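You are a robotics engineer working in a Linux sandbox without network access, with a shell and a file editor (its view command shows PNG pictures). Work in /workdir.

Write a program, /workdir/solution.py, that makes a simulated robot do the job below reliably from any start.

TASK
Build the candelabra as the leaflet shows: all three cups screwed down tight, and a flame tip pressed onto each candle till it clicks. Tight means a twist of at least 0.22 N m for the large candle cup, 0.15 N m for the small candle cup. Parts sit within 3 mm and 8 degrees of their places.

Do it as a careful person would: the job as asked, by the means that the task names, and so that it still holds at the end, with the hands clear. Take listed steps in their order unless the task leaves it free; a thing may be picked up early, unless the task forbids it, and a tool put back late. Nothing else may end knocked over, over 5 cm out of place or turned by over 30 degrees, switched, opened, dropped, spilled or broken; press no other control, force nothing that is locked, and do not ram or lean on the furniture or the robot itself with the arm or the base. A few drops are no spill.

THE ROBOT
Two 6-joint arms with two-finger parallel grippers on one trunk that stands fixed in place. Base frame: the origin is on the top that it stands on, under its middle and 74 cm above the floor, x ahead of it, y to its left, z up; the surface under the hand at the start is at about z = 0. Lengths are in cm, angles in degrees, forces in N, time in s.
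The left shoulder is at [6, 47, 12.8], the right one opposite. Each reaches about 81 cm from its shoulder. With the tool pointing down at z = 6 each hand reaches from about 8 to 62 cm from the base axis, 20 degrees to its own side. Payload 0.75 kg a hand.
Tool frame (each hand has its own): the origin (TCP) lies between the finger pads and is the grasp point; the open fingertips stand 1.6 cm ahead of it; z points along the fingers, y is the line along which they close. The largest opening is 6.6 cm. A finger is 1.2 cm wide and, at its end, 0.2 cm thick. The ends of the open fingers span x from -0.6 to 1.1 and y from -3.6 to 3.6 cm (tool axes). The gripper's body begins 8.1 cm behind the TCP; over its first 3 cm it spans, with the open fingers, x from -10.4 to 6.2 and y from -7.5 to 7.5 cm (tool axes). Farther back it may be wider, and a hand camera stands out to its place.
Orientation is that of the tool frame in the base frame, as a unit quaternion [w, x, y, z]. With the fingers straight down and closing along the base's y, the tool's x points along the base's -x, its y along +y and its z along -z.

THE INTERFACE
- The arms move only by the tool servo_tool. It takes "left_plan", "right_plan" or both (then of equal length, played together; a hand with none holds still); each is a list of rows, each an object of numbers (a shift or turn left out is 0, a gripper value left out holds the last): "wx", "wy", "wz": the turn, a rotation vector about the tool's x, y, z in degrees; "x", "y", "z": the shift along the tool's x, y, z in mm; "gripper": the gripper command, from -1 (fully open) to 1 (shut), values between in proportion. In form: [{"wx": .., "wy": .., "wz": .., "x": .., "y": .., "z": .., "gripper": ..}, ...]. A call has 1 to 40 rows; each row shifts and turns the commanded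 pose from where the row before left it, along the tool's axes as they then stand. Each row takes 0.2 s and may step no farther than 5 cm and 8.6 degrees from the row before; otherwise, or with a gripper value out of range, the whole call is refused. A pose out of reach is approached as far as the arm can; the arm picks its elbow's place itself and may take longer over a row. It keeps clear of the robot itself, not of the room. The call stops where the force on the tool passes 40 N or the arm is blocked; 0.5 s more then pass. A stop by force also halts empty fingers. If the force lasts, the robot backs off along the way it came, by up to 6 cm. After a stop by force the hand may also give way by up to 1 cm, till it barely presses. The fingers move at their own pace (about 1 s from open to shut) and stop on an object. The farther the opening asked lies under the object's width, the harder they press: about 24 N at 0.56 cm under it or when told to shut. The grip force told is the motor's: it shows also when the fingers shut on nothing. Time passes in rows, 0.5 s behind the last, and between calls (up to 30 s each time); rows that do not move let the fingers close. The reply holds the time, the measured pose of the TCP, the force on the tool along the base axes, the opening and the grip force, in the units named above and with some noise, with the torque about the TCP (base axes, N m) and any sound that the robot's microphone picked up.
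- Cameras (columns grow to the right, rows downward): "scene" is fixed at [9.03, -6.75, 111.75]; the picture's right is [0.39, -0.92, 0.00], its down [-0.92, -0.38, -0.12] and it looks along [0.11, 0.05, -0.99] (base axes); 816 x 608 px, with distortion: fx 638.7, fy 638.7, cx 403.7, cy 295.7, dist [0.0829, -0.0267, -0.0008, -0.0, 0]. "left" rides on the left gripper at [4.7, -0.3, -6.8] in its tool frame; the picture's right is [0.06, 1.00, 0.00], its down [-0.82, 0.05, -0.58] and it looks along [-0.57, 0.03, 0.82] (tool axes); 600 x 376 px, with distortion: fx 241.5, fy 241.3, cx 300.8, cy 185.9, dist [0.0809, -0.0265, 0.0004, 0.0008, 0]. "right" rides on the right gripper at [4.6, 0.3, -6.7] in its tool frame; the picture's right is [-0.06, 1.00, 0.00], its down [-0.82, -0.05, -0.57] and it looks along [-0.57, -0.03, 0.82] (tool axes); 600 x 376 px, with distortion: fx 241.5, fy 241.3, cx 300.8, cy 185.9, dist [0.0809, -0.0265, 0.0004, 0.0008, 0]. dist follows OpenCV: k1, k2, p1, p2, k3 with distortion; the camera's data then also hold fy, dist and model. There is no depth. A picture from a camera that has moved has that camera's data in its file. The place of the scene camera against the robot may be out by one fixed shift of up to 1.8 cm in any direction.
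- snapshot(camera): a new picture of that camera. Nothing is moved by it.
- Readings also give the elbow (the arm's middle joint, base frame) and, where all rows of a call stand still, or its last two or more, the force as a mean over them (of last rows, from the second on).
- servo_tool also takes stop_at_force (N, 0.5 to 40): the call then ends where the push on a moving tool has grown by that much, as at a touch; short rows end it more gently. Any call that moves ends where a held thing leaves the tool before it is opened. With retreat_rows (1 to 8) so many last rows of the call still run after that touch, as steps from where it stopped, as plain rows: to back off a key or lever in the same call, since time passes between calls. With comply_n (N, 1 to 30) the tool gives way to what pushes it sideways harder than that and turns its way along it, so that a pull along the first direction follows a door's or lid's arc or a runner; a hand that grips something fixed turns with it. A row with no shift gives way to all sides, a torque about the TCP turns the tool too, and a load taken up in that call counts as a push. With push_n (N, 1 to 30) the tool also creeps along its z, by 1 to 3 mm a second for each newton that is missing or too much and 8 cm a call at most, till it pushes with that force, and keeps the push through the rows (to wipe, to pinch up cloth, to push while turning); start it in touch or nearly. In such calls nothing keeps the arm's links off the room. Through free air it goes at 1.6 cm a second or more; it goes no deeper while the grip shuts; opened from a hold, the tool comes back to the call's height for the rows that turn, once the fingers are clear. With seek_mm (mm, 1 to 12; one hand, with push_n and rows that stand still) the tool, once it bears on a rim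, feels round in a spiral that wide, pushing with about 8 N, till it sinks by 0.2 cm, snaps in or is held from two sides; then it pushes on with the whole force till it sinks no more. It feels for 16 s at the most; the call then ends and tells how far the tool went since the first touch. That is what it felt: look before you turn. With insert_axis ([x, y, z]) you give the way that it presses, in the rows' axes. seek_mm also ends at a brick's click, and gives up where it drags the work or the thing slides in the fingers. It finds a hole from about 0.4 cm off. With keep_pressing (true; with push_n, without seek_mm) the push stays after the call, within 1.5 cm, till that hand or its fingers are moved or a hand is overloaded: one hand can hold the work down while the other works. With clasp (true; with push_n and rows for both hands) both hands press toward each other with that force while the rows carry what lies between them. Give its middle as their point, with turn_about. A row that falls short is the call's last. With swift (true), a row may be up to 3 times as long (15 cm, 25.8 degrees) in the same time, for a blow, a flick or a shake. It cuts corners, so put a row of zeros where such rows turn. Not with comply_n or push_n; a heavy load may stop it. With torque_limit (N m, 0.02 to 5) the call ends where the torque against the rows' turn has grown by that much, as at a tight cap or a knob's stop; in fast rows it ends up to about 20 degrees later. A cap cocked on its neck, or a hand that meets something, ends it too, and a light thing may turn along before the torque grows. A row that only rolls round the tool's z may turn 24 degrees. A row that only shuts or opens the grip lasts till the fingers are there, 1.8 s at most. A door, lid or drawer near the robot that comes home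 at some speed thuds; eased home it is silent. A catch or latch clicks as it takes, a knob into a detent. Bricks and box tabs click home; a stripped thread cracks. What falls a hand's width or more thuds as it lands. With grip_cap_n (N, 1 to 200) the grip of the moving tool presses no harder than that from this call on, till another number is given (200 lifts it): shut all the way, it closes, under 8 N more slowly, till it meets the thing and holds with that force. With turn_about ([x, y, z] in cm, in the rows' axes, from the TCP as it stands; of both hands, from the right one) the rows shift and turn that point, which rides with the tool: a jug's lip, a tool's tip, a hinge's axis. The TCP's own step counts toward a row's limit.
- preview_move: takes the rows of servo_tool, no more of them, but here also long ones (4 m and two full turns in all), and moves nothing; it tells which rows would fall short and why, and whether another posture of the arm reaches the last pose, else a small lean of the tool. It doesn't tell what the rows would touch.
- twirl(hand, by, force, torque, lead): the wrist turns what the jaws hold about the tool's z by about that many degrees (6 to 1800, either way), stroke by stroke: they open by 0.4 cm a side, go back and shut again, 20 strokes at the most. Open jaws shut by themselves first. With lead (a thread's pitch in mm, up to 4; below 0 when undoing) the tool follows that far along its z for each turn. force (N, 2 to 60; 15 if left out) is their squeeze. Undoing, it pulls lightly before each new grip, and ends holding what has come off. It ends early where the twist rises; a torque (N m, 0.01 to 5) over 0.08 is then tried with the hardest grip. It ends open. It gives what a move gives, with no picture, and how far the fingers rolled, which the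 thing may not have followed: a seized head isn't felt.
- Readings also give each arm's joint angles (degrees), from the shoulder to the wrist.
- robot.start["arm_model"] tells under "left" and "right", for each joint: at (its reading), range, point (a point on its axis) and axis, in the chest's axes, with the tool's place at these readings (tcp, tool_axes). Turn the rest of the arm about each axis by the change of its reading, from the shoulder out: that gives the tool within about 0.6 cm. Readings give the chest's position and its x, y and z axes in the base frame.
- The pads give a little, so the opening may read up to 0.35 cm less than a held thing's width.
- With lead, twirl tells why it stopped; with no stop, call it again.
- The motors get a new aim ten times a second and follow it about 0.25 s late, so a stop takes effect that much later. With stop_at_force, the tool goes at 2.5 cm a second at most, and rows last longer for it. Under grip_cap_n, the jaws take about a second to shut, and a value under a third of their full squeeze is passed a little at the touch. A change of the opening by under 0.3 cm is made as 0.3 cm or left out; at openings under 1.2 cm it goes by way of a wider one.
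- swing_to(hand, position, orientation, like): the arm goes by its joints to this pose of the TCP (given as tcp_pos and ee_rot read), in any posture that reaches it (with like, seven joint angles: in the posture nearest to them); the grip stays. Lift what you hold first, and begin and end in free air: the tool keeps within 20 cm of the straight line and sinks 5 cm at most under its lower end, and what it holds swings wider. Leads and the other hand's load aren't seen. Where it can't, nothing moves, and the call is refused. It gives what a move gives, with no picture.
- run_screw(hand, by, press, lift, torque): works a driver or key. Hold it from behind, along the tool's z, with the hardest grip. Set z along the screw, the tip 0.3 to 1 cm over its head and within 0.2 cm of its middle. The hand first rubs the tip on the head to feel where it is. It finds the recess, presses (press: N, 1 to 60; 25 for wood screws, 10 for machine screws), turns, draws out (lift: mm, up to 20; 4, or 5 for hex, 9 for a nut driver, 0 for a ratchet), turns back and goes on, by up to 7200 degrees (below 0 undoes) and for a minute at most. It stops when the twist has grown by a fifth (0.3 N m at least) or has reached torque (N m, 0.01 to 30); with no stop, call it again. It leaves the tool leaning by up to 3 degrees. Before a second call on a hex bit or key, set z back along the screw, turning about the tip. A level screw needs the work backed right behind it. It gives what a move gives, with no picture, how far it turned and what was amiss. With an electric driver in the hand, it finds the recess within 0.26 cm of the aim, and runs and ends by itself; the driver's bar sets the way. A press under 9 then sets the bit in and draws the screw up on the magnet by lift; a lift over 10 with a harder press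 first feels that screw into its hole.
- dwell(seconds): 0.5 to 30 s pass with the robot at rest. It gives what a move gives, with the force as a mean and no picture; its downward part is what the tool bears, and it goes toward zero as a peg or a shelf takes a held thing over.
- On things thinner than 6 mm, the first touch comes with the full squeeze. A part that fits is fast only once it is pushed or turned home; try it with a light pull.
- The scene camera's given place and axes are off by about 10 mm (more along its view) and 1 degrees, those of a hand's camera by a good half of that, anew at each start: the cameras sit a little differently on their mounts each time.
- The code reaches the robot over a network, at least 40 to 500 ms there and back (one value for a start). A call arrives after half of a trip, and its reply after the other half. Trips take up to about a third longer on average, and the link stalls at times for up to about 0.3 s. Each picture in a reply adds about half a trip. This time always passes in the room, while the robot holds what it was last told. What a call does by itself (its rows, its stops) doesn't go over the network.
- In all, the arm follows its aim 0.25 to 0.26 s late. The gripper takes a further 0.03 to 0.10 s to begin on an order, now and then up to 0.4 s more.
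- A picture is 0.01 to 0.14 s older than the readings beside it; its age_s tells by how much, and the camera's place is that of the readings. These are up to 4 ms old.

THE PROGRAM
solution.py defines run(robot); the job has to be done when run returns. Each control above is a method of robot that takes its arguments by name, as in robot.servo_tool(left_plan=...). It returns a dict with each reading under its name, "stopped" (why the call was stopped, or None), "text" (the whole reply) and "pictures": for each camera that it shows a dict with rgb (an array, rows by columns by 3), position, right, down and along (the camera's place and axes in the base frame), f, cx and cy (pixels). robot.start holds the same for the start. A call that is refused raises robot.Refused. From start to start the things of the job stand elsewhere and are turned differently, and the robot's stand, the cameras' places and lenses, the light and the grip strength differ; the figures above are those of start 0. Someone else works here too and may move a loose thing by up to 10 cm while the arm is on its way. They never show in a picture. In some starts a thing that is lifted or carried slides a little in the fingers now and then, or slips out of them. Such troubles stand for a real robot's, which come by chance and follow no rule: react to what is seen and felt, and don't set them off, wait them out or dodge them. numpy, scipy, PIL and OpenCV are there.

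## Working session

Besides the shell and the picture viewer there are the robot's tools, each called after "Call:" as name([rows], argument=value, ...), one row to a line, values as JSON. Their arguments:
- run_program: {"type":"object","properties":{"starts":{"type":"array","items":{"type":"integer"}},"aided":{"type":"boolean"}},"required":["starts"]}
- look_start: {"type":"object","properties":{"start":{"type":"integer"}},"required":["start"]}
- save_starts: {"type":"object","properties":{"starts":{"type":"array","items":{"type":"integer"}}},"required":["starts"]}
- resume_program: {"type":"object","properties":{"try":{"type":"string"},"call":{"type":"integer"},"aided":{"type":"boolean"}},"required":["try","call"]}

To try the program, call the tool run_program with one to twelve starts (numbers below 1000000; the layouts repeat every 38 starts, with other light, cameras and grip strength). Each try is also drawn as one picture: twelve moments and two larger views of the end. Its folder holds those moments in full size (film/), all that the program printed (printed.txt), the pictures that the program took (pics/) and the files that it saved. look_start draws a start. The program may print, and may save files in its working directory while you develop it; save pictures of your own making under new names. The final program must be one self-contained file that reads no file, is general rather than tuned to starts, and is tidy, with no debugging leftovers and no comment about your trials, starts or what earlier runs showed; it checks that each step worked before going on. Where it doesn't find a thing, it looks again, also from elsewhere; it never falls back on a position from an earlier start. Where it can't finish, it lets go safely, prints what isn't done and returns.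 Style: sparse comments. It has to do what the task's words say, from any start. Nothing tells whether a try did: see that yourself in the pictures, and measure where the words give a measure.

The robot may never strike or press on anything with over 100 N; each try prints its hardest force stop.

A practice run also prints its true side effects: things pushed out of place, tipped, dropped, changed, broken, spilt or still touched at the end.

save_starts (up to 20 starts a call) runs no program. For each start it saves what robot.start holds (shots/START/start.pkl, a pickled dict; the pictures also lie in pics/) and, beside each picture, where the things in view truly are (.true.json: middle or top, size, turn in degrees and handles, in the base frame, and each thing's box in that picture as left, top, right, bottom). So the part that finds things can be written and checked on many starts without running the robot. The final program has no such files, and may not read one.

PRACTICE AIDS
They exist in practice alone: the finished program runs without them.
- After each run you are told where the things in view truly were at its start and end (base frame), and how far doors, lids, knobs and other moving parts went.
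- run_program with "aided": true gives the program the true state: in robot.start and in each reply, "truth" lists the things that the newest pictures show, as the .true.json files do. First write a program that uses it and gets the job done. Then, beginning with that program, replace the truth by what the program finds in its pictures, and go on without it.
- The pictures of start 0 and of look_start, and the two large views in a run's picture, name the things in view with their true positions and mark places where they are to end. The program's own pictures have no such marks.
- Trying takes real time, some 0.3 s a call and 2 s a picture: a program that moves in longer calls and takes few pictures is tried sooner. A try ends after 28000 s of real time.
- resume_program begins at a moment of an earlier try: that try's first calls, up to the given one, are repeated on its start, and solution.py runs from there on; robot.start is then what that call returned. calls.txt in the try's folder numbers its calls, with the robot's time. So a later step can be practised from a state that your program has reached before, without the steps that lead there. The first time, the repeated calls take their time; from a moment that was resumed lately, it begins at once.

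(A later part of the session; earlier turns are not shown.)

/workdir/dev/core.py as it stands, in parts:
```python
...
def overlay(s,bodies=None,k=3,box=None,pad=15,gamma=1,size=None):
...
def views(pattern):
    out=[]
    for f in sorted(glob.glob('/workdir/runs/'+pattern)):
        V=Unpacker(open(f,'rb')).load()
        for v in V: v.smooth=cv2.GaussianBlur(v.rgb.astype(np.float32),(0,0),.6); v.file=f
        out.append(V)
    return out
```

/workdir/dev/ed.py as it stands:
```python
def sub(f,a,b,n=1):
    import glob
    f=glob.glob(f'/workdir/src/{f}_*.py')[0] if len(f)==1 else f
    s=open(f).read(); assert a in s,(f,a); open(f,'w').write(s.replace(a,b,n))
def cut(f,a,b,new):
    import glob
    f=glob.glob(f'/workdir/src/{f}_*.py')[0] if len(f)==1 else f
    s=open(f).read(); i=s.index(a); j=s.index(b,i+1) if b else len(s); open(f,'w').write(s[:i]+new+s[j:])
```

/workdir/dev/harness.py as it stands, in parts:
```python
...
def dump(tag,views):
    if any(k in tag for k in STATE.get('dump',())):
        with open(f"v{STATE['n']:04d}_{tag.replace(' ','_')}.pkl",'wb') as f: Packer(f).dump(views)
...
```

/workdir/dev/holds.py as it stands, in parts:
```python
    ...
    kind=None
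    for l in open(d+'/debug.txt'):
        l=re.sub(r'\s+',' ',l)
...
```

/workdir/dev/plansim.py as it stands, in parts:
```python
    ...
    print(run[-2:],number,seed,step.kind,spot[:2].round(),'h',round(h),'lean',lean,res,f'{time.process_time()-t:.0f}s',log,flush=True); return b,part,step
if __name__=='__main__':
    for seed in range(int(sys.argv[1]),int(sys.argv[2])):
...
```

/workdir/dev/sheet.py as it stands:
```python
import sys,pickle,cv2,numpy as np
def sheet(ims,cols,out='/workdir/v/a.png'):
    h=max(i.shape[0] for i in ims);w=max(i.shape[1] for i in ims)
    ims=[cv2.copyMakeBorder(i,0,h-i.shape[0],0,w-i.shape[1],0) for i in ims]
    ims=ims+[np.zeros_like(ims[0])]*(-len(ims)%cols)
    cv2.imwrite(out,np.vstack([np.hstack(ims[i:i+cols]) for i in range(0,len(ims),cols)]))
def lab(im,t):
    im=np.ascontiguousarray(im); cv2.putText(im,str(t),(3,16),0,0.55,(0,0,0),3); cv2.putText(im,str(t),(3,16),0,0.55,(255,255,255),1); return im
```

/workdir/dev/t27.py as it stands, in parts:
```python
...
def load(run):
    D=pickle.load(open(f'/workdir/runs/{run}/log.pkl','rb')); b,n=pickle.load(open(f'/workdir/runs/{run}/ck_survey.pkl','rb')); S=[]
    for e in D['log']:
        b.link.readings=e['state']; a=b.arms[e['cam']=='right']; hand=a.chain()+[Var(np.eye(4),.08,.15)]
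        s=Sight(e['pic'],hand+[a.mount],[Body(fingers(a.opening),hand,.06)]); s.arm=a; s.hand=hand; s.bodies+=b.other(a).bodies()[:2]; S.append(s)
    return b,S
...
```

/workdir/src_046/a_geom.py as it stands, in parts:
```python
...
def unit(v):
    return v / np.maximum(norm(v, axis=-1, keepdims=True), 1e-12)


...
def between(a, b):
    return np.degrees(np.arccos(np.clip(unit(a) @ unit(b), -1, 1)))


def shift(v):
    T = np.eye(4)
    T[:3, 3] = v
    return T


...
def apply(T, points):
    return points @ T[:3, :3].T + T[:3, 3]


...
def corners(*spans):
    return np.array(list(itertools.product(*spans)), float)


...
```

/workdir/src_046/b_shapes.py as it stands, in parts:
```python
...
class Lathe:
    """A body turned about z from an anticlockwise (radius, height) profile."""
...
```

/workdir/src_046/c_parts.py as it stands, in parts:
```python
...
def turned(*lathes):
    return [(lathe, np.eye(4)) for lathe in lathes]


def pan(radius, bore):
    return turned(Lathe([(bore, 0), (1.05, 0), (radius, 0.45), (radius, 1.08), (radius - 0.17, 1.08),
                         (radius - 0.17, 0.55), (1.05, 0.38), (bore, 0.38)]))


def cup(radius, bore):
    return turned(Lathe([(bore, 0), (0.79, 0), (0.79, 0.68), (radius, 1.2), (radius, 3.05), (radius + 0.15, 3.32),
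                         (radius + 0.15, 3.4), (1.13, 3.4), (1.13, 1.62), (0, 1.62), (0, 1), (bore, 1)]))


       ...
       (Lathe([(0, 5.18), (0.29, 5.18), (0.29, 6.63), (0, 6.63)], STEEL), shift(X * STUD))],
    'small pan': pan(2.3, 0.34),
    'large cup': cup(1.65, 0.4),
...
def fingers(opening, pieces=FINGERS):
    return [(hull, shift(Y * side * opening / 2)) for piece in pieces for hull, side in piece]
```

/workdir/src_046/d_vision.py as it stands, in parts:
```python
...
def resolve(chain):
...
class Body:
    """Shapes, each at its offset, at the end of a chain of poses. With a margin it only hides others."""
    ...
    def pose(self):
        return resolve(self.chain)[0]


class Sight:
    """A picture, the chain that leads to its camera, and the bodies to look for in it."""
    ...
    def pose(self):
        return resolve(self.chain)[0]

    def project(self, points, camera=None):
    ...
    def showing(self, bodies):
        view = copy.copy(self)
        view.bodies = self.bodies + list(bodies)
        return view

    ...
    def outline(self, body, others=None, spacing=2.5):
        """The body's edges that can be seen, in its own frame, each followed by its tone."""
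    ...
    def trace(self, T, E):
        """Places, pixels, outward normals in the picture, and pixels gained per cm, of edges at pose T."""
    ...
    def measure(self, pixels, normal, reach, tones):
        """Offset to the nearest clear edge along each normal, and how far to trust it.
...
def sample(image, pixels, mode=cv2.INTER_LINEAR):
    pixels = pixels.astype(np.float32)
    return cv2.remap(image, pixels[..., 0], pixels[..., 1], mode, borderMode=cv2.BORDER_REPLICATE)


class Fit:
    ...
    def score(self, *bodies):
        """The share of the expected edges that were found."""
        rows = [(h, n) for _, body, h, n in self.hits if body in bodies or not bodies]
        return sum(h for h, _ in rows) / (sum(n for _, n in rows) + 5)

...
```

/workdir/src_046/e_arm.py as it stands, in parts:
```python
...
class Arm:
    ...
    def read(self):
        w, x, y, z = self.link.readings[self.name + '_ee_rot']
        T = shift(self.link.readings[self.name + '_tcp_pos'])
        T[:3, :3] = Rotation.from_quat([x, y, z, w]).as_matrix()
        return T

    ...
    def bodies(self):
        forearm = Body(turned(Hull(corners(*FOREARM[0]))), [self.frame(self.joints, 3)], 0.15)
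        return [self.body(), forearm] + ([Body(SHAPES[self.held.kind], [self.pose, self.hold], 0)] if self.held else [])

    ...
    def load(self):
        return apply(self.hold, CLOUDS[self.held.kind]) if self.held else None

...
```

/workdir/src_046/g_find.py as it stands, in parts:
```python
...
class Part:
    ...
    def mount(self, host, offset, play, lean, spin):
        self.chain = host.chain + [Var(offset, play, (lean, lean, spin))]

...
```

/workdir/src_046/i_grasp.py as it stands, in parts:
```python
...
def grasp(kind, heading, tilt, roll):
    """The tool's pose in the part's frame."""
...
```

```bash
cd /workdir; cat src/b_shapes.py | sed -n 1,75p; cat > /tmp/a.py <<'E'
import sys; sys.path.insert(0,'/workdir/dev')
from core import *
ims=[]
for V in views('046_start*/v*_gauge_small_pan.pkl')[::4]:
    v=V[0]; b=v.bodies[-1]
    E=v.outline(b); P,px,n,g=v.trace(b.pose,E); off,tr=v.measure(px,n,2.5,E[:,10:])
    key=np.c_[norm(E[:,:2],axis=1).round(2),E[:,2].round(2)]
    print(v.file[-40:],'view',between(v.pose[:3,3]-b.pose[:3,3],b.pose[:3,2]).round())
    for k in np.unique(key,axis=0):
        m=(key==k).all(1)
        if m.sum()>8: print('   ',k,m.sum(),'worth',E[m,9].mean().round(2),'trust',tr[m].mean().round(2),'hit',(tr[m]*(abs(off[m])<.7)).mean().round(2),'off',np.percentile(off[m][tr[m]>.5],[25,50,75]) if (tr[m]>.5).any() else '')
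    ims.append(lab(overlay(v,[b],size=630),v.file[-40:]))
sheet(ims,3)
E
python3 /tmp/a.py
```

```text
# ---------------------------------------------------------------- shapes
# edges() gives rows of: point, tangent, outward direction, 1 if on the silhouette.
# A tone weighs log red, green and blue so that the material stands out from the table.

BRASS, IVORY, DARK, STEEL = (0, 120, -120), (-200, 0, 200), (-20, -20, -20), (0, 0, 0)


class Lathe:
    """A body turned about z from an anticlockwise (radius, height) profile."""

    def __init__(self, profile, tone=BRASS):
        self.profile, self.tone = np.array(profile, float), tone
        self.next = np.roll(self.profile, -1, 0)
        self.tangent = unit(self.next - self.profile)
        self.normal = self.tangent[:, ::-1] * [1, -1]
        (_, self.low), (self.radius, self.high) = self.profile.min(0), self.profile.max(0)
        section = np.zeros((int((self.high - self.low) * 100) + 21, int(self.radius * 100) + 11), np.uint8)
        cv2.fillPoly(section, [np.round((self.profile - [0, self.low - 0.1]) * 1600).astype(np.int32)], 1, shift=4)
        self.section = cv2.erode(section, np.ones((5, 5), np.uint8)) > 0
        rings = np.vstack([self.profile] + [along(a, b, 0.7) for a, b in zip(self.profile, self.next)])
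        self.cloud = thinned(np.vstack([ring(r, z, 0.3) for r, z in rings]), 0.45)

    def edges(self, eye, step):
        far, side = np.hypot(eye[0], eye[1]) + 1e-9, np.arctan2(eye[1], eye[0])
        rows = []
        for a, b, t, n, m in zip(self.profile, self.next, self.tangent, self.normal, np.roll(self.normal, 1, 0)):
            if a[0] > 0:
                c, s, _ = ring(1, 0, min(step / a[0], 0.5)).T
                gap = eye[0] * c + eye[1] * s - a[0]
                before, after = (k[0] * gap + k[1] * (eye[2] - a[1]) > 0 for k in (m, n))
                rim = (before != after) & (m[0] * n[1] > m[1] * n[0])
                keep = rim | (before & after & (m @ n < 0.6))
                out, one = unit(m + n), np.ones_like(c)
                rows.append(np.column_stack([a[0] * c, a[0] * s, a[1] * one, -s, c, 0 * one,
                                             out[0] * c, out[0] * s, out[1] * one, rim])[keep])
            graze = (n[0] * a[0] - n[1] * (eye[2] - a[1])) / (n[0] * far) if n[0] > 0.01 else 1
            if abs(graze) < 1:
                r, z = along(a, b, step).T
                for angle in (side + np.arccos(graze), side - np.arccos(graze)):
                    c, s = np.cos(angle), np.sin(angle)
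                    rest = [t[0] * c, t[0] * s, t[1], n[0] * c, n[0] * s, n[1], 1]
                    rows.append(np.column_stack([r * c, r * s, z, np.tile(rest, (len(r), 1))]))
        return np.vstack(rows)

    def hides(self, points, eye):
        d = unit(eye - points)
        a = (d[:, :2] ** 2).sum(1) + 1e-9
        b = (d[:, :2] * points[:, :2]).sum(1)
        root = np.sqrt(np.maximum(b * b - a * ((points[:, :2] ** 2).sum(1) - self.radius ** 2), 0))
        slab = np.sort((np.array([self.low, self.high]) - points[:, 2:]) / (d[:, 2:] + 1e-9), 1)
        first = np.maximum(np.maximum((-b - root) / a, slab[:, 0]), 0.04)
        last = np.minimum(np.minimum((root - b) / a, slab[:, 1]), norm(eye - points, axis=1))
        hit = last > first
        t = np.linspace(first[hit], last[hit], 32).T
        P = points[hit, None] + d[hit, None] * t[..., None]
        hit[hit] = self.section[((P[..., 2] - self.low) * 100 + 10.5).astype(int),
                                (np.hypot(P[..., 0], P[..., 1]) * 100 + 0.5).astype(int)].any(1)
        return hit


class Hull:
    """A convex body round some points."""

    def __init__(self, points, tone=BRASS):
        self.points, self.tone = np.array(points, float), tone
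        hull, self.box = ConvexHull(self.points), (self.points.min(0)[:, None], self.points.max(0)[:, None])
        self.planes = np.unique(hull.equations.round(6), axis=0)
        self.creases = []
        for i, j in ((i, j) for i, row in enumerate(hull.neighbors) for j in row if j > i):
            m, n = hull.equations[[i, j], :3]
            if m @ n < 0.99999:
                self.creases.append((*self.points[np.intersect1d(hull.simplices[i], hull.simplices[j])], m, n))
        self.cloud = np.vstack([self.points] + [along(a, b, 1.0) for a, b, _, _ in self.creases])

    def edges(self, eye, step):
s/046_start100/v0774_gauge_small_pan.pkl view 15.0
    [0.34 0.  ] 11 worth 1.0 trust 1.0 hit 0.64 off [-0.45 -0.11  0.73]
    [0.34 0.38] 21 worth 0.48 trust 0.6 hit 0.14 off [-1.58 -0.04  0.91]
    [2.13 0.55] 99 worth 0.0 trust 0.7 hit 0.13 off [-0.12  1.69  1.96]
    [2.13 1.08] 128 worth 0.23 trust 0.61 hit 0.27 off [-1.59 -0.52 -0.26]
    [2.3  0.45] 27 worth 1.0 trust 1.0 hit 1.0 off [-0.19 -0.07 -0.02]
    [2.3  1.08] 119 worth 0.77 trust 0.98 hit 0.69 off [-0.37  0.12  0.5 ]
s/046_start102/v0894_gauge_small_pan.pkl view 38.0
    [0.34 0.  ] 9 worth 1.0 trust 0.75 hit 0.3 off [-2.45 -1.67 -0.31]
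    [0.34 0.38] 23 worth 0.48 trust 1.0 hit 0.13 off [-1.57 -0.18  1.66]
    [2.13 0.55] 85 worth 0.0 trust 0.79 hit 0.28 off [-1.07 -0.42  0.58]
    [2.13 1.08] 142 worth 0.38 trust 0.93 hit 0.3 off [-1.83 -0.39  0.99]
    [2.3  0.45] 57 worth 1.0 trust 0.97 hit 0.58 off [-0.88 -0.52 -0.09]
    [2.3  1.08] 132 worth 0.57 trust 0.96 hit 0.66 off [-0.49 -0.06  0.17]
s/046_start105/v1426_gauge_small_pan.pkl view 38.0
    [0.34 0.  ] 10 worth 1.0 trust 0.26 hit 0.03 off [-2.03 -1.86 -1.7 ]
    [0.34 0.38] 24 worth 0.46 trust 0.42 hit 0.17 off [-1.99 -1.73 -0.63]
    [2.13 0.55] 88 worth 0.0 trust 0.92 hit 0.29 off [-1.12 -0.09  0.77]
    [2.13 1.08] 148 worth 0.38 trust 0.92 hit 0.45 off [-0.68 -0.32  0.81]
    [2.3  0.45] 58 worth 1.0 trust 0.87 hit 0.64 off [-0.57 -0.35  0.53]
    [2.3  1.08] 131 worth 0.56 trust 1.0 hit 0.74 off [-0.56 -0.22  0.17]
ns/046_start92/v0755_gauge_small_pan.pkl view 42.0
    [0.34 0.  ] 9 worth 1.0 trust 0.95 hit 0.28 off [-2.08 -1.81 -0.49]
    [0.34 0.38] 22 worth 0.5 trust 1.0 hit 0.23 off [-1.23 -0.27  0.94]
    [2.13 0.55] 79 worth 0.0 trust 0.95 hit 0.32 off [-0.83 -0.04  1.21]
    [2.13 1.08] 137 worth 0.39 trust 0.98 hit 0.32 off [-1.45 -0.27  2.17]
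    [2.3  0.45] 56 worth 1.0 trust 0.98 hit 0.49 off [-0.77 -0.51 -0.16]
    [2.3  1.08] 124 worth 0.53 trust 1.0 hit 0.71 off [-0.29 -0.05  0.19]
ns/046_start95/v0824_gauge_small_pan.pkl view 11.0
    [0.34 0.  ] 15 worth 1.0 trust 1.0 hit 0.0 off [-1.17 -1.11 -1.02]
    [0.34 0.38] 26 worth 0.42 trust 1.0 hit 0.23 off [-1.26 -1.03  0.53]
    [2.13 0.55] 159 worth 0.0 trust 0.98 hit 0.0 off [-2.24 -2.15 -2.02]
    [2.13 1.08] 159 worth 0.0 trust 0.52 hit 0.27 off [-0.44  0.11  1.17]
    [2.3  1.08] 146 worth 1.0 trust 0.97 hit 0.97 off [-0.07  0.02  0.11]
ns/046_start98/v1121_gauge_small_pan.pkl view 40.0
    [0.34 0.  ] 10 worth 1.0 trust 0.66 hit 0.08 off [-1.97 -1.49  0.66]
    [0.34 0.38] 25 worth 0.48 trust 1.0 hit 0.32 off [-1.46 -0.22  0.67]
    [2.13 0.55] 92 worth 0.0 trust 0.89 hit 0.27 off [-0.77  0.21  1.21]
    [2.13 1.08] 154 worth 0.38 trust 0.98 hit 0.38 off [-0.95 -0.41  1.74]
    [2.3  0.45] 61 worth 1.0 trust 0.92 hit 0.43 off [-0.99 -0.72 -0.43]
    [2.3  1.08] 139 worth 0.56 trust 0.96 hit 0.72 off [-0.44 -0.11  0.06]
```

View /workdir/v/a.png

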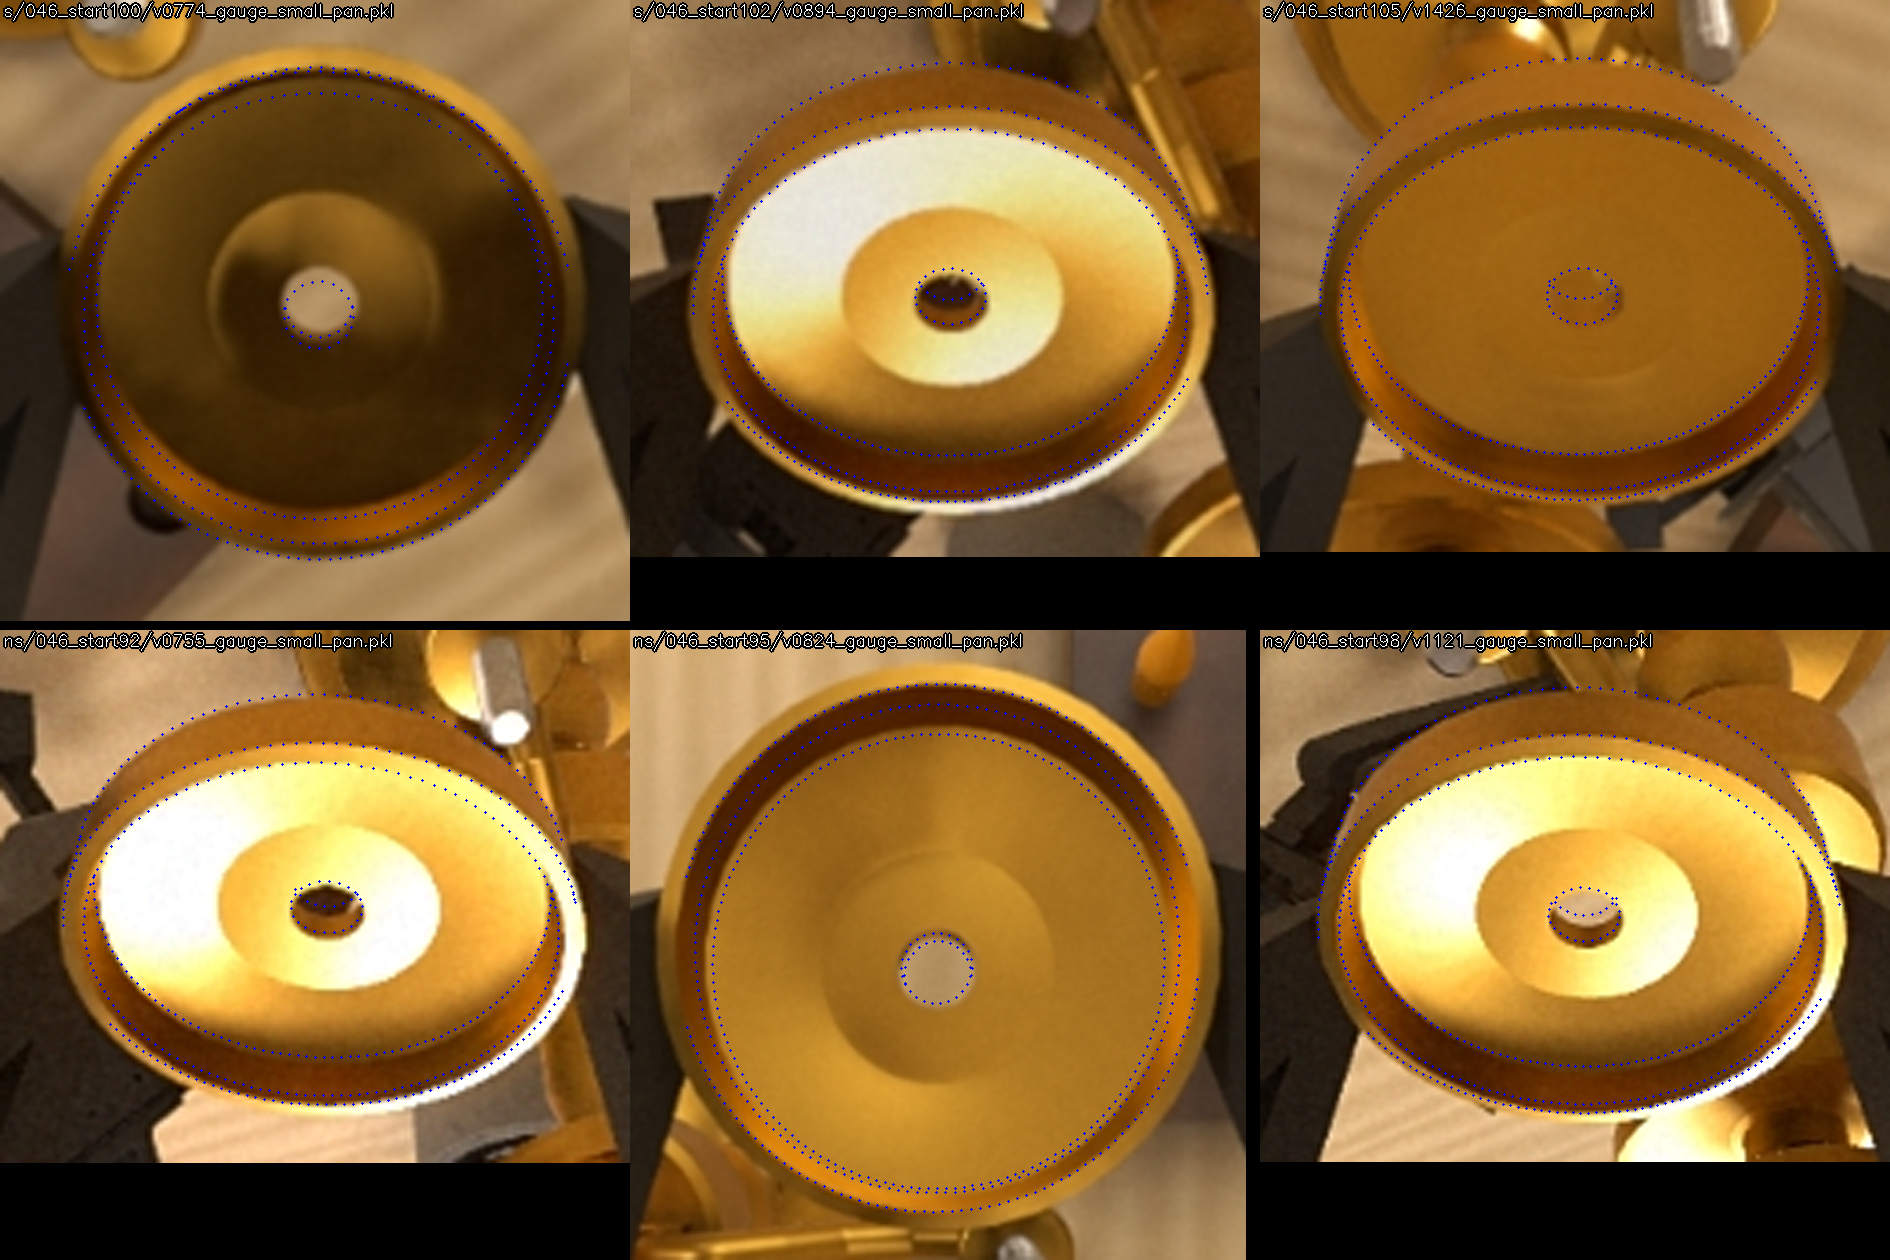

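```bash
cd /workdir; cat > /tmp/a.py <<'E'
import sys; sys.path.insert(0,'/workdir/dev')
from core import *
def pan2(radius,bore,w,zf,zo,top,zb):
    return turned(Lathe([(bore, 0), (1.05, 0), (radius, zo), (radius, top), (radius - w, top),(radius - w, zf), (1.05, zb), (bore, zb)]))
VV=[V[0] for V in views('046_start*/v*_gauge_small_pan.pkl')]
def fit(v,shape,T0,reaches):
    cam=v.pose; var=Var(T0,.3,1.5); w=copy.copy(v); w.chain=[cam]
    w.bodies=[Body(b.shapes,[b.pose],b.margin) for b in v.bodies if b.margin is not None]+[Body(shape,[var])]
    return Fit([w],reaches).score(),var.T,w
P=dict(radius=2.3,bore=.34,w=.17,zf=.55,zo=.45,top=1.08,zb=.38)
poses=[]
Q=dict(P,w=.2)
for v in VV:
    T=v.bodies[-1].pose; ray=unit(T[:3,3]-v.pose[:3,3]); side=unit(np.cross(np.cross(ray,v.pose[:3,1]),ray))
    R=[(*fit(v,pan2(**Q),shift(ray*d+side*s)@T,(4,3,2,1.5,1.5)),d) for d in (0,-.3,-.6,-.9) for s in (-.1,0,.1)]
    b=max(R,key=first); poses.append(b[1]); print(v.file[-34:-20],round(R[1][0],2),round(b[0],2),round((b[1][:3,3]-T[:3,3])@ray,2),end=' | ')
def total(Q):
    sh=pan2(**Q); return np.mean([fit(v,sh,T,(2,1.5,1.5))[0] for v,T in zip(VV,poses)])
best=total(Q); print(best)
for step in (.04,.02,.02):
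  for k in ('w','zf','zo','top','zb','bore'):
    for sgn in (1,-1):
        while True:
            C=dict(Q); C[k]=round(C[k]+sgn*step,3); t=total(C)
            if t>best: best,Q=t,C
            else: break
  poses=[fit(v,pan2(**Q),T,(3,2,1.5,1.5))[1] for v,T in zip(VV,poses)]; best=total(Q)
  print(Q,best)
sheet([lab(overlay(fit(v,pan2(**Q),T,(1.5,))[2],size=630),v.file[-40:]) for v,T in list(zip(VV,poses))[::4]],3)
E
time python3 /tmp/a.py; python3 - <<'E'
import json,glob
for t in json.load(open(glob.glob('/workdir/shots/0/pics/*scene*.true.json')[0])) if 0 else []: print(t)
import subprocess; print(subprocess.getoutput("cat /workdir/shots/0/pics/*scene*.true.json | tr -d ' \n' | grep -o '\"name\":\"[a-z]*\"[^}]*\"size\":[^]]*' | cut -c1-150 | head -30"))
E
```

```text
start100/v0774 0.44 0.55 -0.34 | start100/v0839 0.5 0.59 -0.35 | start101/v0762 0.58 0.59 0.0 | start101/v0828 0.72 0.73 0.02 | start102/v0894 0.42 0.64 -0.15 | start102/v0959 0.62 0.63 0.02 | start104/v0886 0.63 0.66 -0.09 | start104/v0950 0.43 0.66 -0.11 | start105/v1426 0.45 0.57 -0.04 | start105/v1492 0.5 0.51 -0.0 | start106/v0900 0.39 0.55 -0.23 | start106/v0993 0.62 0.63 -0.11 | _start92/v0755 0.48 0.69 -0.17 | _start92/v0820 0.52 0.55 0.02 | _start93/v0868 0.57 0.57 0.0 | _start93/v0938 0.44 0.52 -0.3 | _start95/v0824 0.5 0.52 -0.53 | _start95/v0897 0.66 0.68 -0.01 | _start97/v0807 0.38 0.61 -0.32 | _start97/v0873 0.69 0.69 0.01 | _start98/v1121 0.51 0.67 -0.07 | _start98/v1200 0.42 0.54 -0.35 | 0.6008754726055451
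{'radius': 2.3, 'bore': 0.34, 'w': 0.24, 'zf': 0.55, 'zo': 0.45, 'top': 1.08, 'zb': 0.34} 0.658696061700881
{'radius': 2.3, 'bore': 0.36, 'w': 0.24, 'zf': 0.53, 'zo': 0.45, 'top': 1.06, 'zb': 0.34} 0.6777553500409204
{'radius': 2.3, 'bore': 0.36, 'w': 0.24, 'zf': 0.51, 'zo': 0.45, 'top': 1.06, 'zb': 0.34} 0.6815644526922983
"name":"candelabrafoot","centre":[37.0,-4.0,9.9],"size":[12.0,12.0,19.7
"name":"vasecolumn","centre":[18.1,-0.9,2.4],"size":[3.8,3.8,4.8
"name":"columnbead","centre":[27.0,-16.4,1.0],"size":[3.2,3.2,2.0
"name":"armhub","centre":[56.7,20.8,1.4],"size":[5.4,5.4,2.8
"name":"uppercolumn","centre":[24.4,-38.9,2.8],"size":[2.2,2.2,5.6
"name":"largedrippan","centre":[34.4,-29.2,2.6],"size":[5.8,5.8,1.1
"name":"candlearm","centre":[48.7,13.8,0.7],"size":[7.7,1.8,6.6
"name":"smalldrippan","centre":[34.2,-37.7,2.6],"size":[4.6,4.6,1.1
"name":"candlearm","centre":[19.9,35.9,0.7],"size":[7.7,1.8,6.6
"name":"smalldrippan","centre":[34.5,-20.7,2.6],"size":[4.6,4.6,1.1
"name":"batterycandle","centre":[49.2,-39.4,3.4],"size":[2.0,2.0,6.8
"name":"batterycandle","centre":[40.4,-51.0,3.4],"size":[2.0,2.0,6.8
"name":"batterycandle","centre":[27.2,-22.8,3.4],"size":[2.0,2.0,6.8
"name":"largecandlecup","centre":[34.5,39.2,1.7],"size":[3.5,3.5,3.4
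"name":"smallcandlecup","centre":[23.2,-8.4,1.7],"size":[2.9,2.9,3.4
"name":"smallcandlecup","centre":[47.3,-49.4,1.7],"size":[2.9,2.9,3.4
real	0m19.341s
user	0m18.481s
sys	0m0.154s
```

View /workdir/v/a.png

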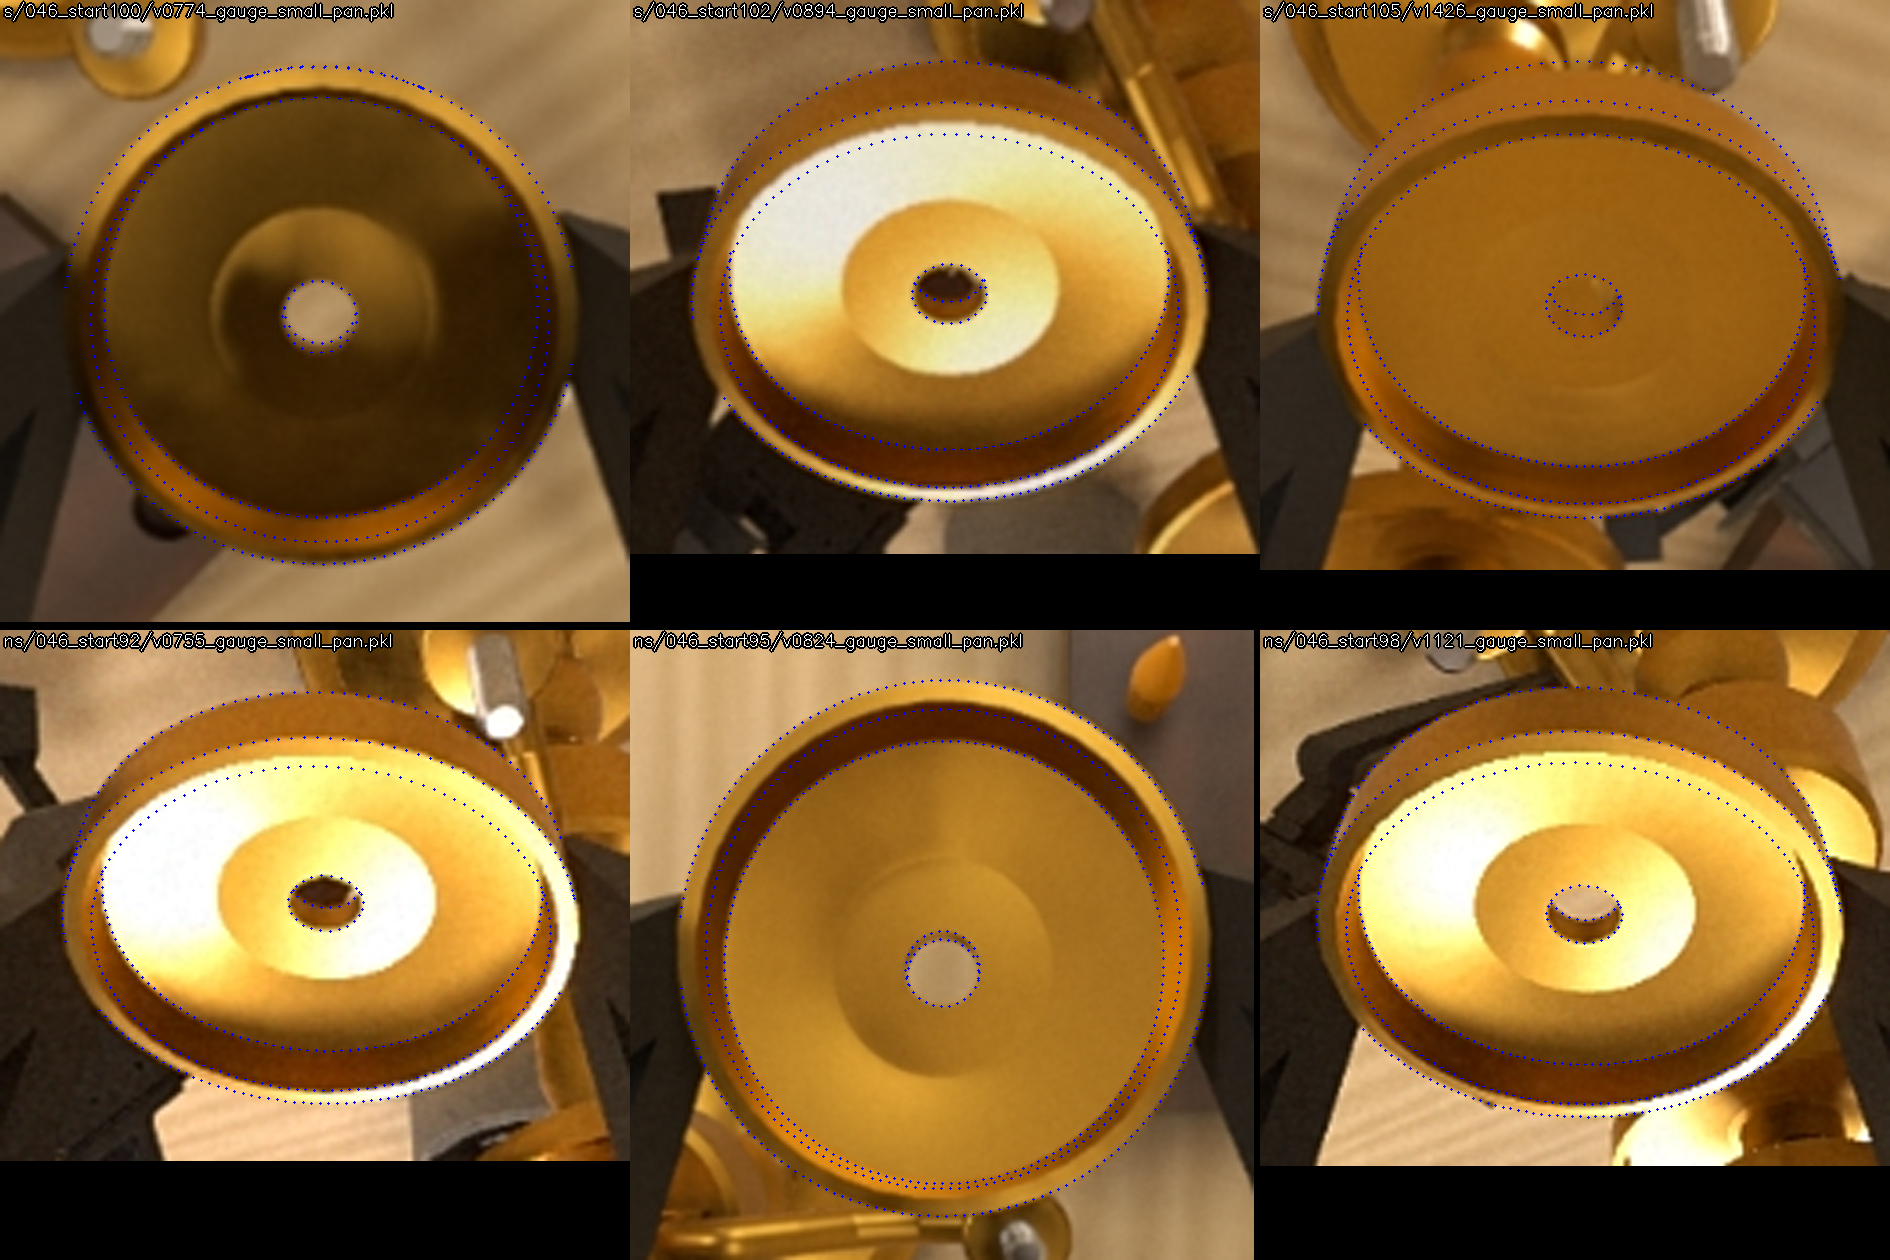

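```bash
cd /workdir; cat > /tmp/a.py <<'E'
import sys; sys.path.insert(0,'/workdir/dev')
from core import *
def pan2(radius,bore,r0,r1,w,w2,zf,zo,top,top2,zb):
    return turned(Lathe([(bore, 0), (1.05, 0), (radius-r0, zo), (radius-r1, top), (radius - w, top2),(radius - w2, zf), (1.05, zb), (bore, zb)]))
VV=[V[0] for V in views('046_start*/v*_gauge_small_pan.pkl')]
def fit(v,shape,T0,reaches):
    cam=v.pose; var=Var(T0,.3,3); w=copy.copy(v); w.chain=[cam]
    w.bodies=[Body(b.shapes,[b.pose],b.margin) for b in v.bodies if b.margin is not None]+[Body(shape,[var])]
    return Fit([w],reaches).score(),var.T,w
Q=dict(radius=2.3,bore=.35,r0=0,r1=0,w=.2,w2=.24,zf=.51,zo=.45,top=1.08,top2=1.0,zb=.34)
poses=[v.bodies[-1].pose for v in VV]
def multi():
  for i,(v,T) in enumerate(zip(VV,poses)):
    ray=unit(T[:3,3]-v.pose[:3,3]); side=unit(np.cross(np.cross(ray,v.pose[:3,1]),ray))
    poses[i]=max([fit(v,pan2(**Q),shift(ray*d+side*s)@T,(4,3,2,1.5,1.5)) for d in (.2,0,-.3,-.6) for s in (-.1,0,.1)],key=first)[1]
def total(Q):
    sh=pan2(**Q); return np.mean([fit(v,sh,T,(2,1.5,1.5))[0] for v,T in zip(VV,poses)])
for step in (.04,.03,.02,.02,.01,.01):
  multi(); best=total(Q)
  for k in ('w','top2','w2','zf','zo','r0','top','zb','bore'):
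    for sgn in (1,-1):
        while True:
            C=dict(Q); C[k]=round(C[k]+sgn*step,3); t=total(C)
            if t>best: best,Q=t,C
            else: break
  print(Q,best)
multi()
sheet([lab(overlay(fit(v,pan2(**Q),T,(1.5,))[2],size=630),v.file[-40:]) for v,T in list(zip(VV,poses))[::4]],3)
E
time python3 /tmp/a.py
```

```text
{'radius': 2.3, 'bore': 0.35, 'r0': 0, 'r1': 0, 'w': 0.04, 'w2': 0.24, 'zf': 0.63, 'zo': 0.45, 'top': 1.04, 'top2': 1.0, 'zb': 0.34} 0.8794613750660669
{'radius': 2.3, 'bore': 0.35, 'r0': 0, 'r1': 0, 'w': 0.04, 'w2': 0.24, 'zf': 0.63, 'zo': 0.45, 'top': 1.04, 'top2': 1.0, 'zb': 0.34} 0.882800932219807
{'radius': 2.3, 'bore': 0.35, 'r0': 0, 'r1': 0, 'w': 0.04, 'w2': 0.26, 'zf': 0.63, 'zo': 0.43, 'top': 1.04, 'top2': 1.0, 'zb': 0.34} 0.8823221669801907
{'radius': 2.3, 'bore': 0.35, 'r0': 0, 'r1': 0, 'w': 0.02, 'w2': 0.28, 'zf': 0.63, 'zo': 0.43, 'top': 1.04, 'top2': 1.0, 'zb': 0.34} 0.8829124706325314
{'radius': 2.3, 'bore': 0.35, 'r0': 0, 'r1': 0, 'w': 0.02, 'w2': 0.28, 'zf': 0.63, 'zo': 0.43, 'top': 1.04, 'top2': 1.0, 'zb': 0.34} 0.8827648468449856
{'radius': 2.3, 'bore': 0.35, 'r0': 0, 'r1': 0, 'w': 0.02, 'w2': 0.28, 'zf': 0.63, 'zo': 0.43, 'top': 1.05, 'top2': 1.0, 'zb': 0.35} 0.8829242345165731
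real	0m43.631s
user	0m43.214s
sys	0m0.086s
```

View /workdir/v/a.png

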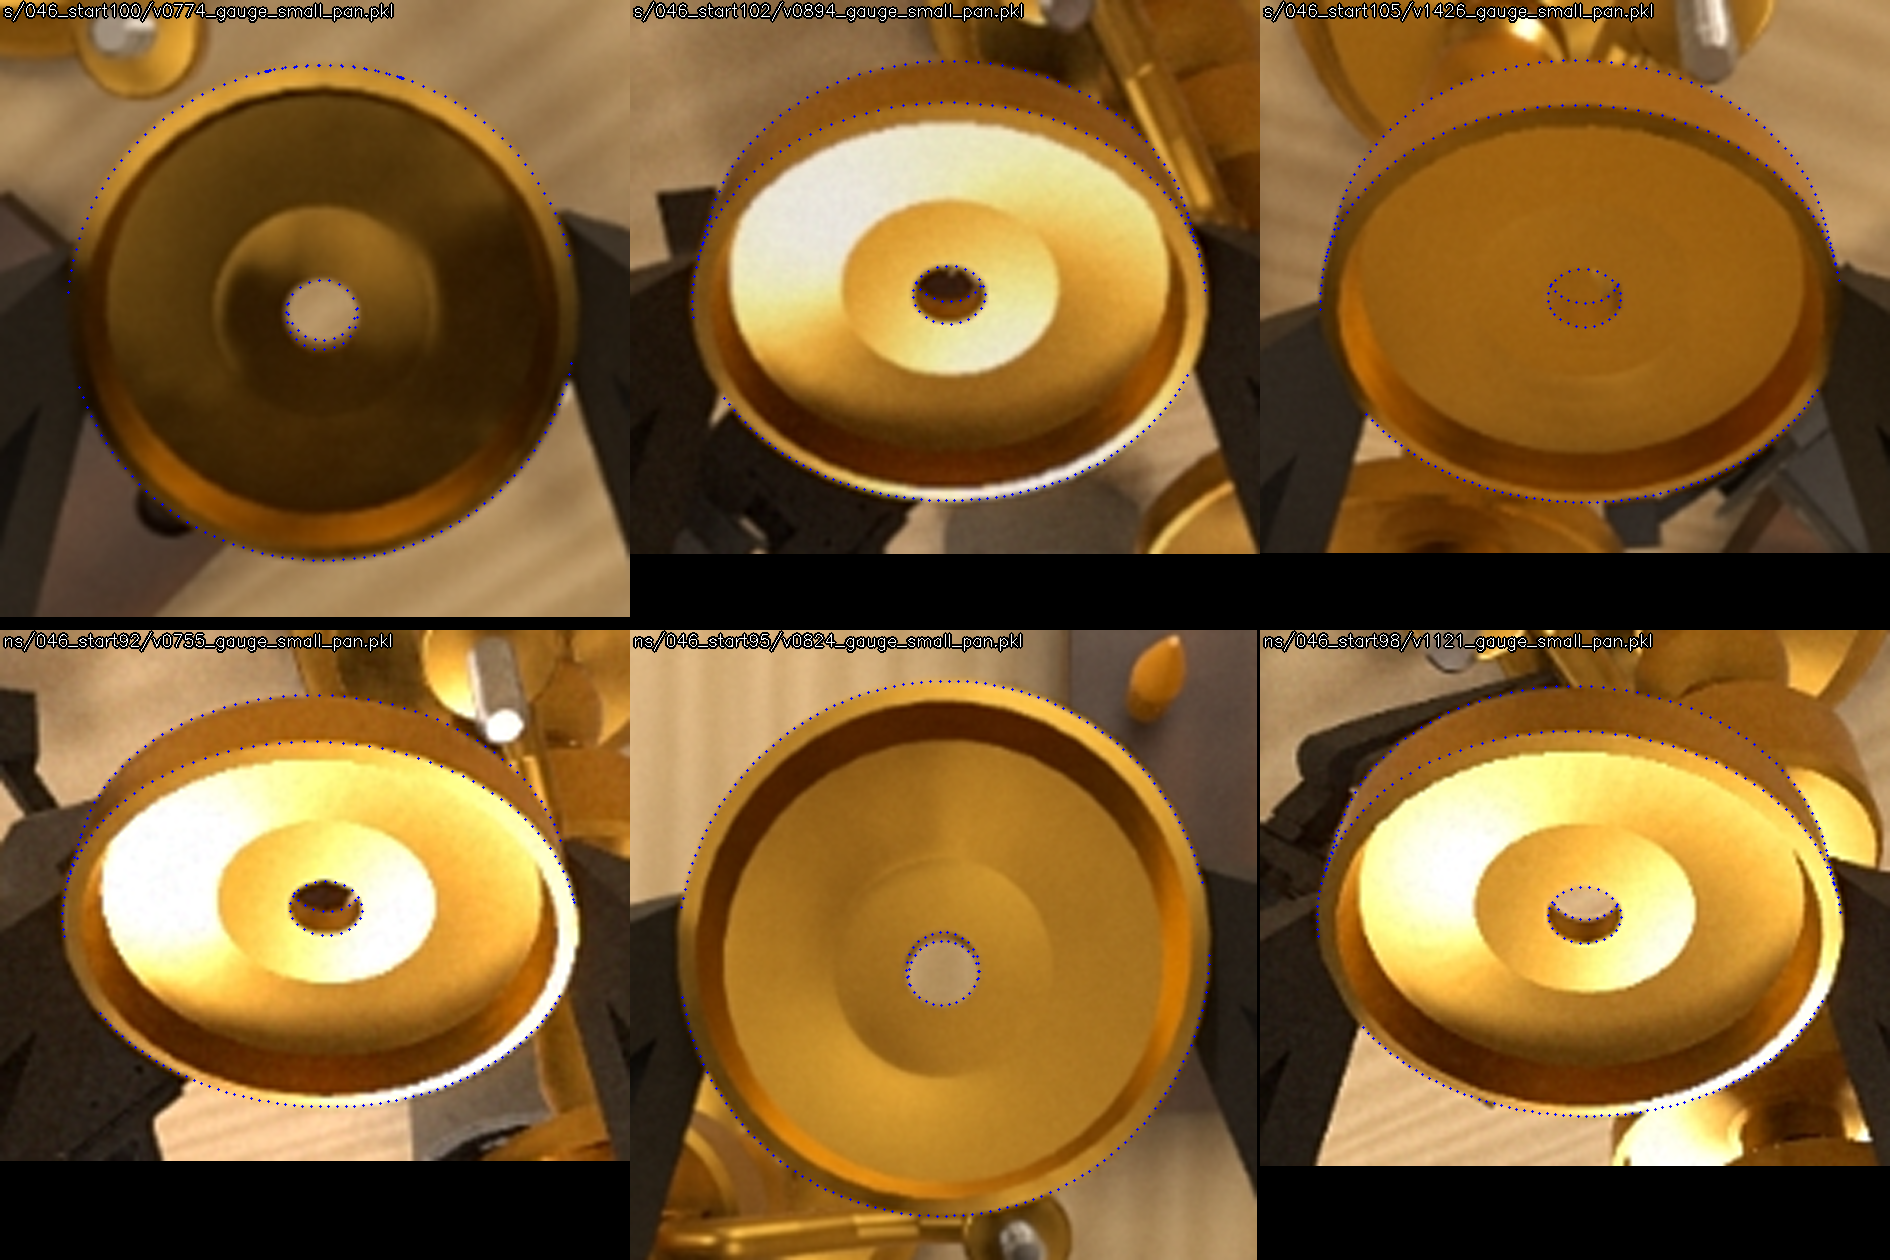

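```bash
cd /workdir; cat > /tmp/b.py <<'E'
exec(open('/tmp/a.py').read().split('for step in')[0])
Q={'radius': 2.3, 'bore': 0.35, 'r0': 0, 'r1': 0, 'w': 0.02, 'w2': 0.28, 'zf': 0.63, 'zo': 0.43, 'top': 1.05, 'top2': 1.0, 'zb': 0.35}
multi(); multi()
rs=np.arange(.2,2.5,.01); zs=np.arange(-.1,1.4,.01); M=np.zeros((len(zs),len(rs)))
a=np.radians(np.arange(0,360,6))
for v,T in zip(VV,poses):
    g=np.sqrt((cv2.Sobel(v.smooth,-1,1,0)**2+cv2.Sobel(v.smooth,-1,0,1)**2).sum(2))/8
    g=np.minimum(g/(cv2.GaussianBlur(g,(0,0),2)+2),2.5).astype(np.float32)
    P=np.stack(np.broadcast_arrays(rs[None,:,None]*np.cos(a),rs[None,:,None]*np.sin(a),zs[:,None,None]),-1)
    px=v.project(apply(T,P)); M+=sample(g,px.reshape(len(zs),-1,2)).reshape(len(zs),len(rs),-1).mean(2)
M/=len(VV)
pk=(ndimage.maximum_filter(M,11)==M)&(M>np.percentile(M,85))
for i,j in np.argwhere(pk): print(round(rs[j],2),round(zs[i],2),round(M[i,j],2))
cv2.imwrite('/workdir/v/a.png',cv2.resize(np.uint8(255*(M-M.min())/np.ptp(M))[::-1],None,fx=4,fy=4))
E
python3 /tmp/b.py
```

```text
2.36 -0.1 0.8
0.34 0.03 1.1
2.16 0.17 0.95
0.35 0.34 1.51
1.05 0.34 1.29
2.28 0.36 0.88
2.49 0.37 0.76
2.04 0.56 1.25
2.35 0.87 1.03
2.14 1.03 1.39
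2.3 1.05 1.39
0.33 1.08 0.78
1.91 1.22 0.81
```

```bash
cd /workdir; cat dev/ed.py; ls runs/046_start100/pics | sed -n '1,4p;60,63p'; ls runs/046_start100/pics | wc -l; cat runs/046_start100/pics/$(ls runs/046_start100/pics | grep json | sed -n 60p) | tr -d ' \n' | cut -c1-600; echo; grep -n snapshot runs/046_start100/calls.txt | sed -n '55,62p'
```

```text
def sub(f,a,b,n=1):
    import glob
    f=glob.glob(f'/workdir/src/{f}_*.py')[0] if len(f)==1 else f
    s=open(f).read(); assert a in s,(f,a); open(f,'w').write(s.replace(a,b,n))
def cut(f,a,b,new):
    import glob
    f=glob.glob(f'/workdir/src/{f}_*.py')[0] if len(f)==1 else f
    s=open(f).read(); i=s.index(a); j=s.index(b,i+1) if b else len(s); open(f,'w').write(s[:i]+new+s[j:])
000_left.json
000_left.png
000_right.json
000_right.png
1048_right.png
104_right.json
104_right.png
1050_right.json
354
{"position":[32.52,-15.67,33.04],"right":[-0.995,0.0916,0.0402],"down":[0.0977,0.8019,0.5894],"along":[0.0217,0.5904,-0.8069],"f":241.5,"cx":300.8,"cy":185.9,"fy":241.3,"dist":[0.0809,-0.0265,0.0004,0.0008,0],"model":"radial","age_s":0.137}

340:340 523.6 s snapshot
373:373 562.9 s snapshot
377:377 570.9 s snapshot
380:380 574.6 s snapshot
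394:394 590.2 s snapshot
397:397 600.2 s snapshot
400:400 603.1 s snapshot
403:403 606.1 s snapshot
```

```bash
cd /workdir; python3 - <<'E'
import sys; sys.path.insert(0,'dev')
from ed import *
cut('c',"def pan(","def cup(","""def pan(radius, bore):
    return turned(Lathe([(bore, 0), (1.05, 0), (radius, 0.43), (radius, 1.05), (radius - 0.16, 1.04),
                         (radius - 0.26, 0.56), (1.05, 0.34), (bore, 0.34)]))


""")
sub('c',"pan(2.3, 0.34)","pan(2.3, 0.35)")
E
cat > dev/holdset.py <<'E'
# collects the pictures of held round parts, with the best hold from a dense search
import sys,re,json; sys.path.insert(0,'/workdir/dev')
from off import *
def sight_of(item):
    p=json.load(open(item['file']+'.json')); p['rgb']=cv2.imread(item['file']+'.png')[...,::-1].copy()
    return Sight(p,[item['mount']],[Body(fingers(item['open']),[np.eye(4)],.06)])
class A:
    hold_links=Arm.hold_links
    def __init__(s,kind,hold): s.held=type('P',(),dict(kind=kind)); s.hold=hold
def one(s,kind,hold,off,swing,reaches):
    links=A(kind,hold).hold_links(swing); links[0].T=links[0].T@shift(off)
    v=s.showing([Body(SHAPES[kind],links)]); return Fit([v],reaches).score(),resolve(links)[0],v
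if __name__=='__main__':
  items=[]
  for d in sorted(glob.glob('/workdir/runs/046*')):
    b=load(d.split('/')[-1]+'/ck_survey.pkl'); plan=None
    for l in open(d+'/debug.txt'):
        l=re.sub(r'\s+',' ',l)
        if m:=re.match(r'#(\d+) PLAN ([a-z ]+) \[.*?\] (\w+) (\w+) cost \S+ tilt (\S+)',l): plan=m; n=0
        if (m:=re.match(r'#(\d+) hold ([a-z ]+) \[(.*?)\] open (\S+)',l)) and m[2] not in('arm','hub','foot') and plan[4]!='aside' and n<2:
            n+=1; arm=[a for a in b.arms if a.name==plan[3]][0]
            it=dict(file=f'{d}/pics/{int(m[1]):03d}_{arm.name}',mount=arm.mount.T,open=float(m[4]),kind=m[2],old=max(map(float,m[3].split())),tilt=round(float(plan[5])))
            s=sight_of(it)
            R=[(*one(s,m[2],inv(grasp(m[2],0,it['tilt'],roll)),o,1,(4,3,2,1.5,1.5))[:2],roll) for roll in ((0,180) if it['tilt'] else (0,)) for o in corners((-.3,0,.3),[0],(-.5,-.25,0,.25))]
            sc,H,roll=max(R,key=first); sc,H,_=one(s,m[2],H,0*Z,2,(3,2,1.5,1.5)); it.update(hold=H,score=sc,nominal=inv(grasp(m[2],0,it['tilt'],roll)),roll=roll); items.append(it)
  pickle.dump(items,open('/workdir/dev/holdset.pkl','wb'))
  for k in SHAPES:
    I=[i for i in items if i['kind']==k]
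    if I:
      D=np.array([apply(i['hold'],GRIPS[k].point)-apply(i['nominal'],GRIPS[k].point) for i in I])
      print(k,len(I),'old',np.percentile([i['old'] for i in I],[0,10,50]),'new',np.percentile([i['score'] for i in I],[0,10,50]),'dev',D.mean(0),D.std(0))
E
time python3 dev/holdset.py
```

```text
Traceback (most recent call last):
  File "/workdir/dev/holdset.py", line 23, in <module>
    s=sight_of(it)
  File "/workdir/dev/holdset.py", line 5, in sight_of
    p=json.load(open(item['file']+'.json')); p['rgb']=cv2.imread(item['file']+'.png')[...,::-1].copy()
                ~~~~^^^^^^^^^^^^^^^^^^^^^^
FileNotFoundError: [Errno 2] No such file or directory: '/workdir/runs/046_start100/pics/106_left.json'

real	0m0.814s
user	0m0.739s
sys	0m0.065s
```

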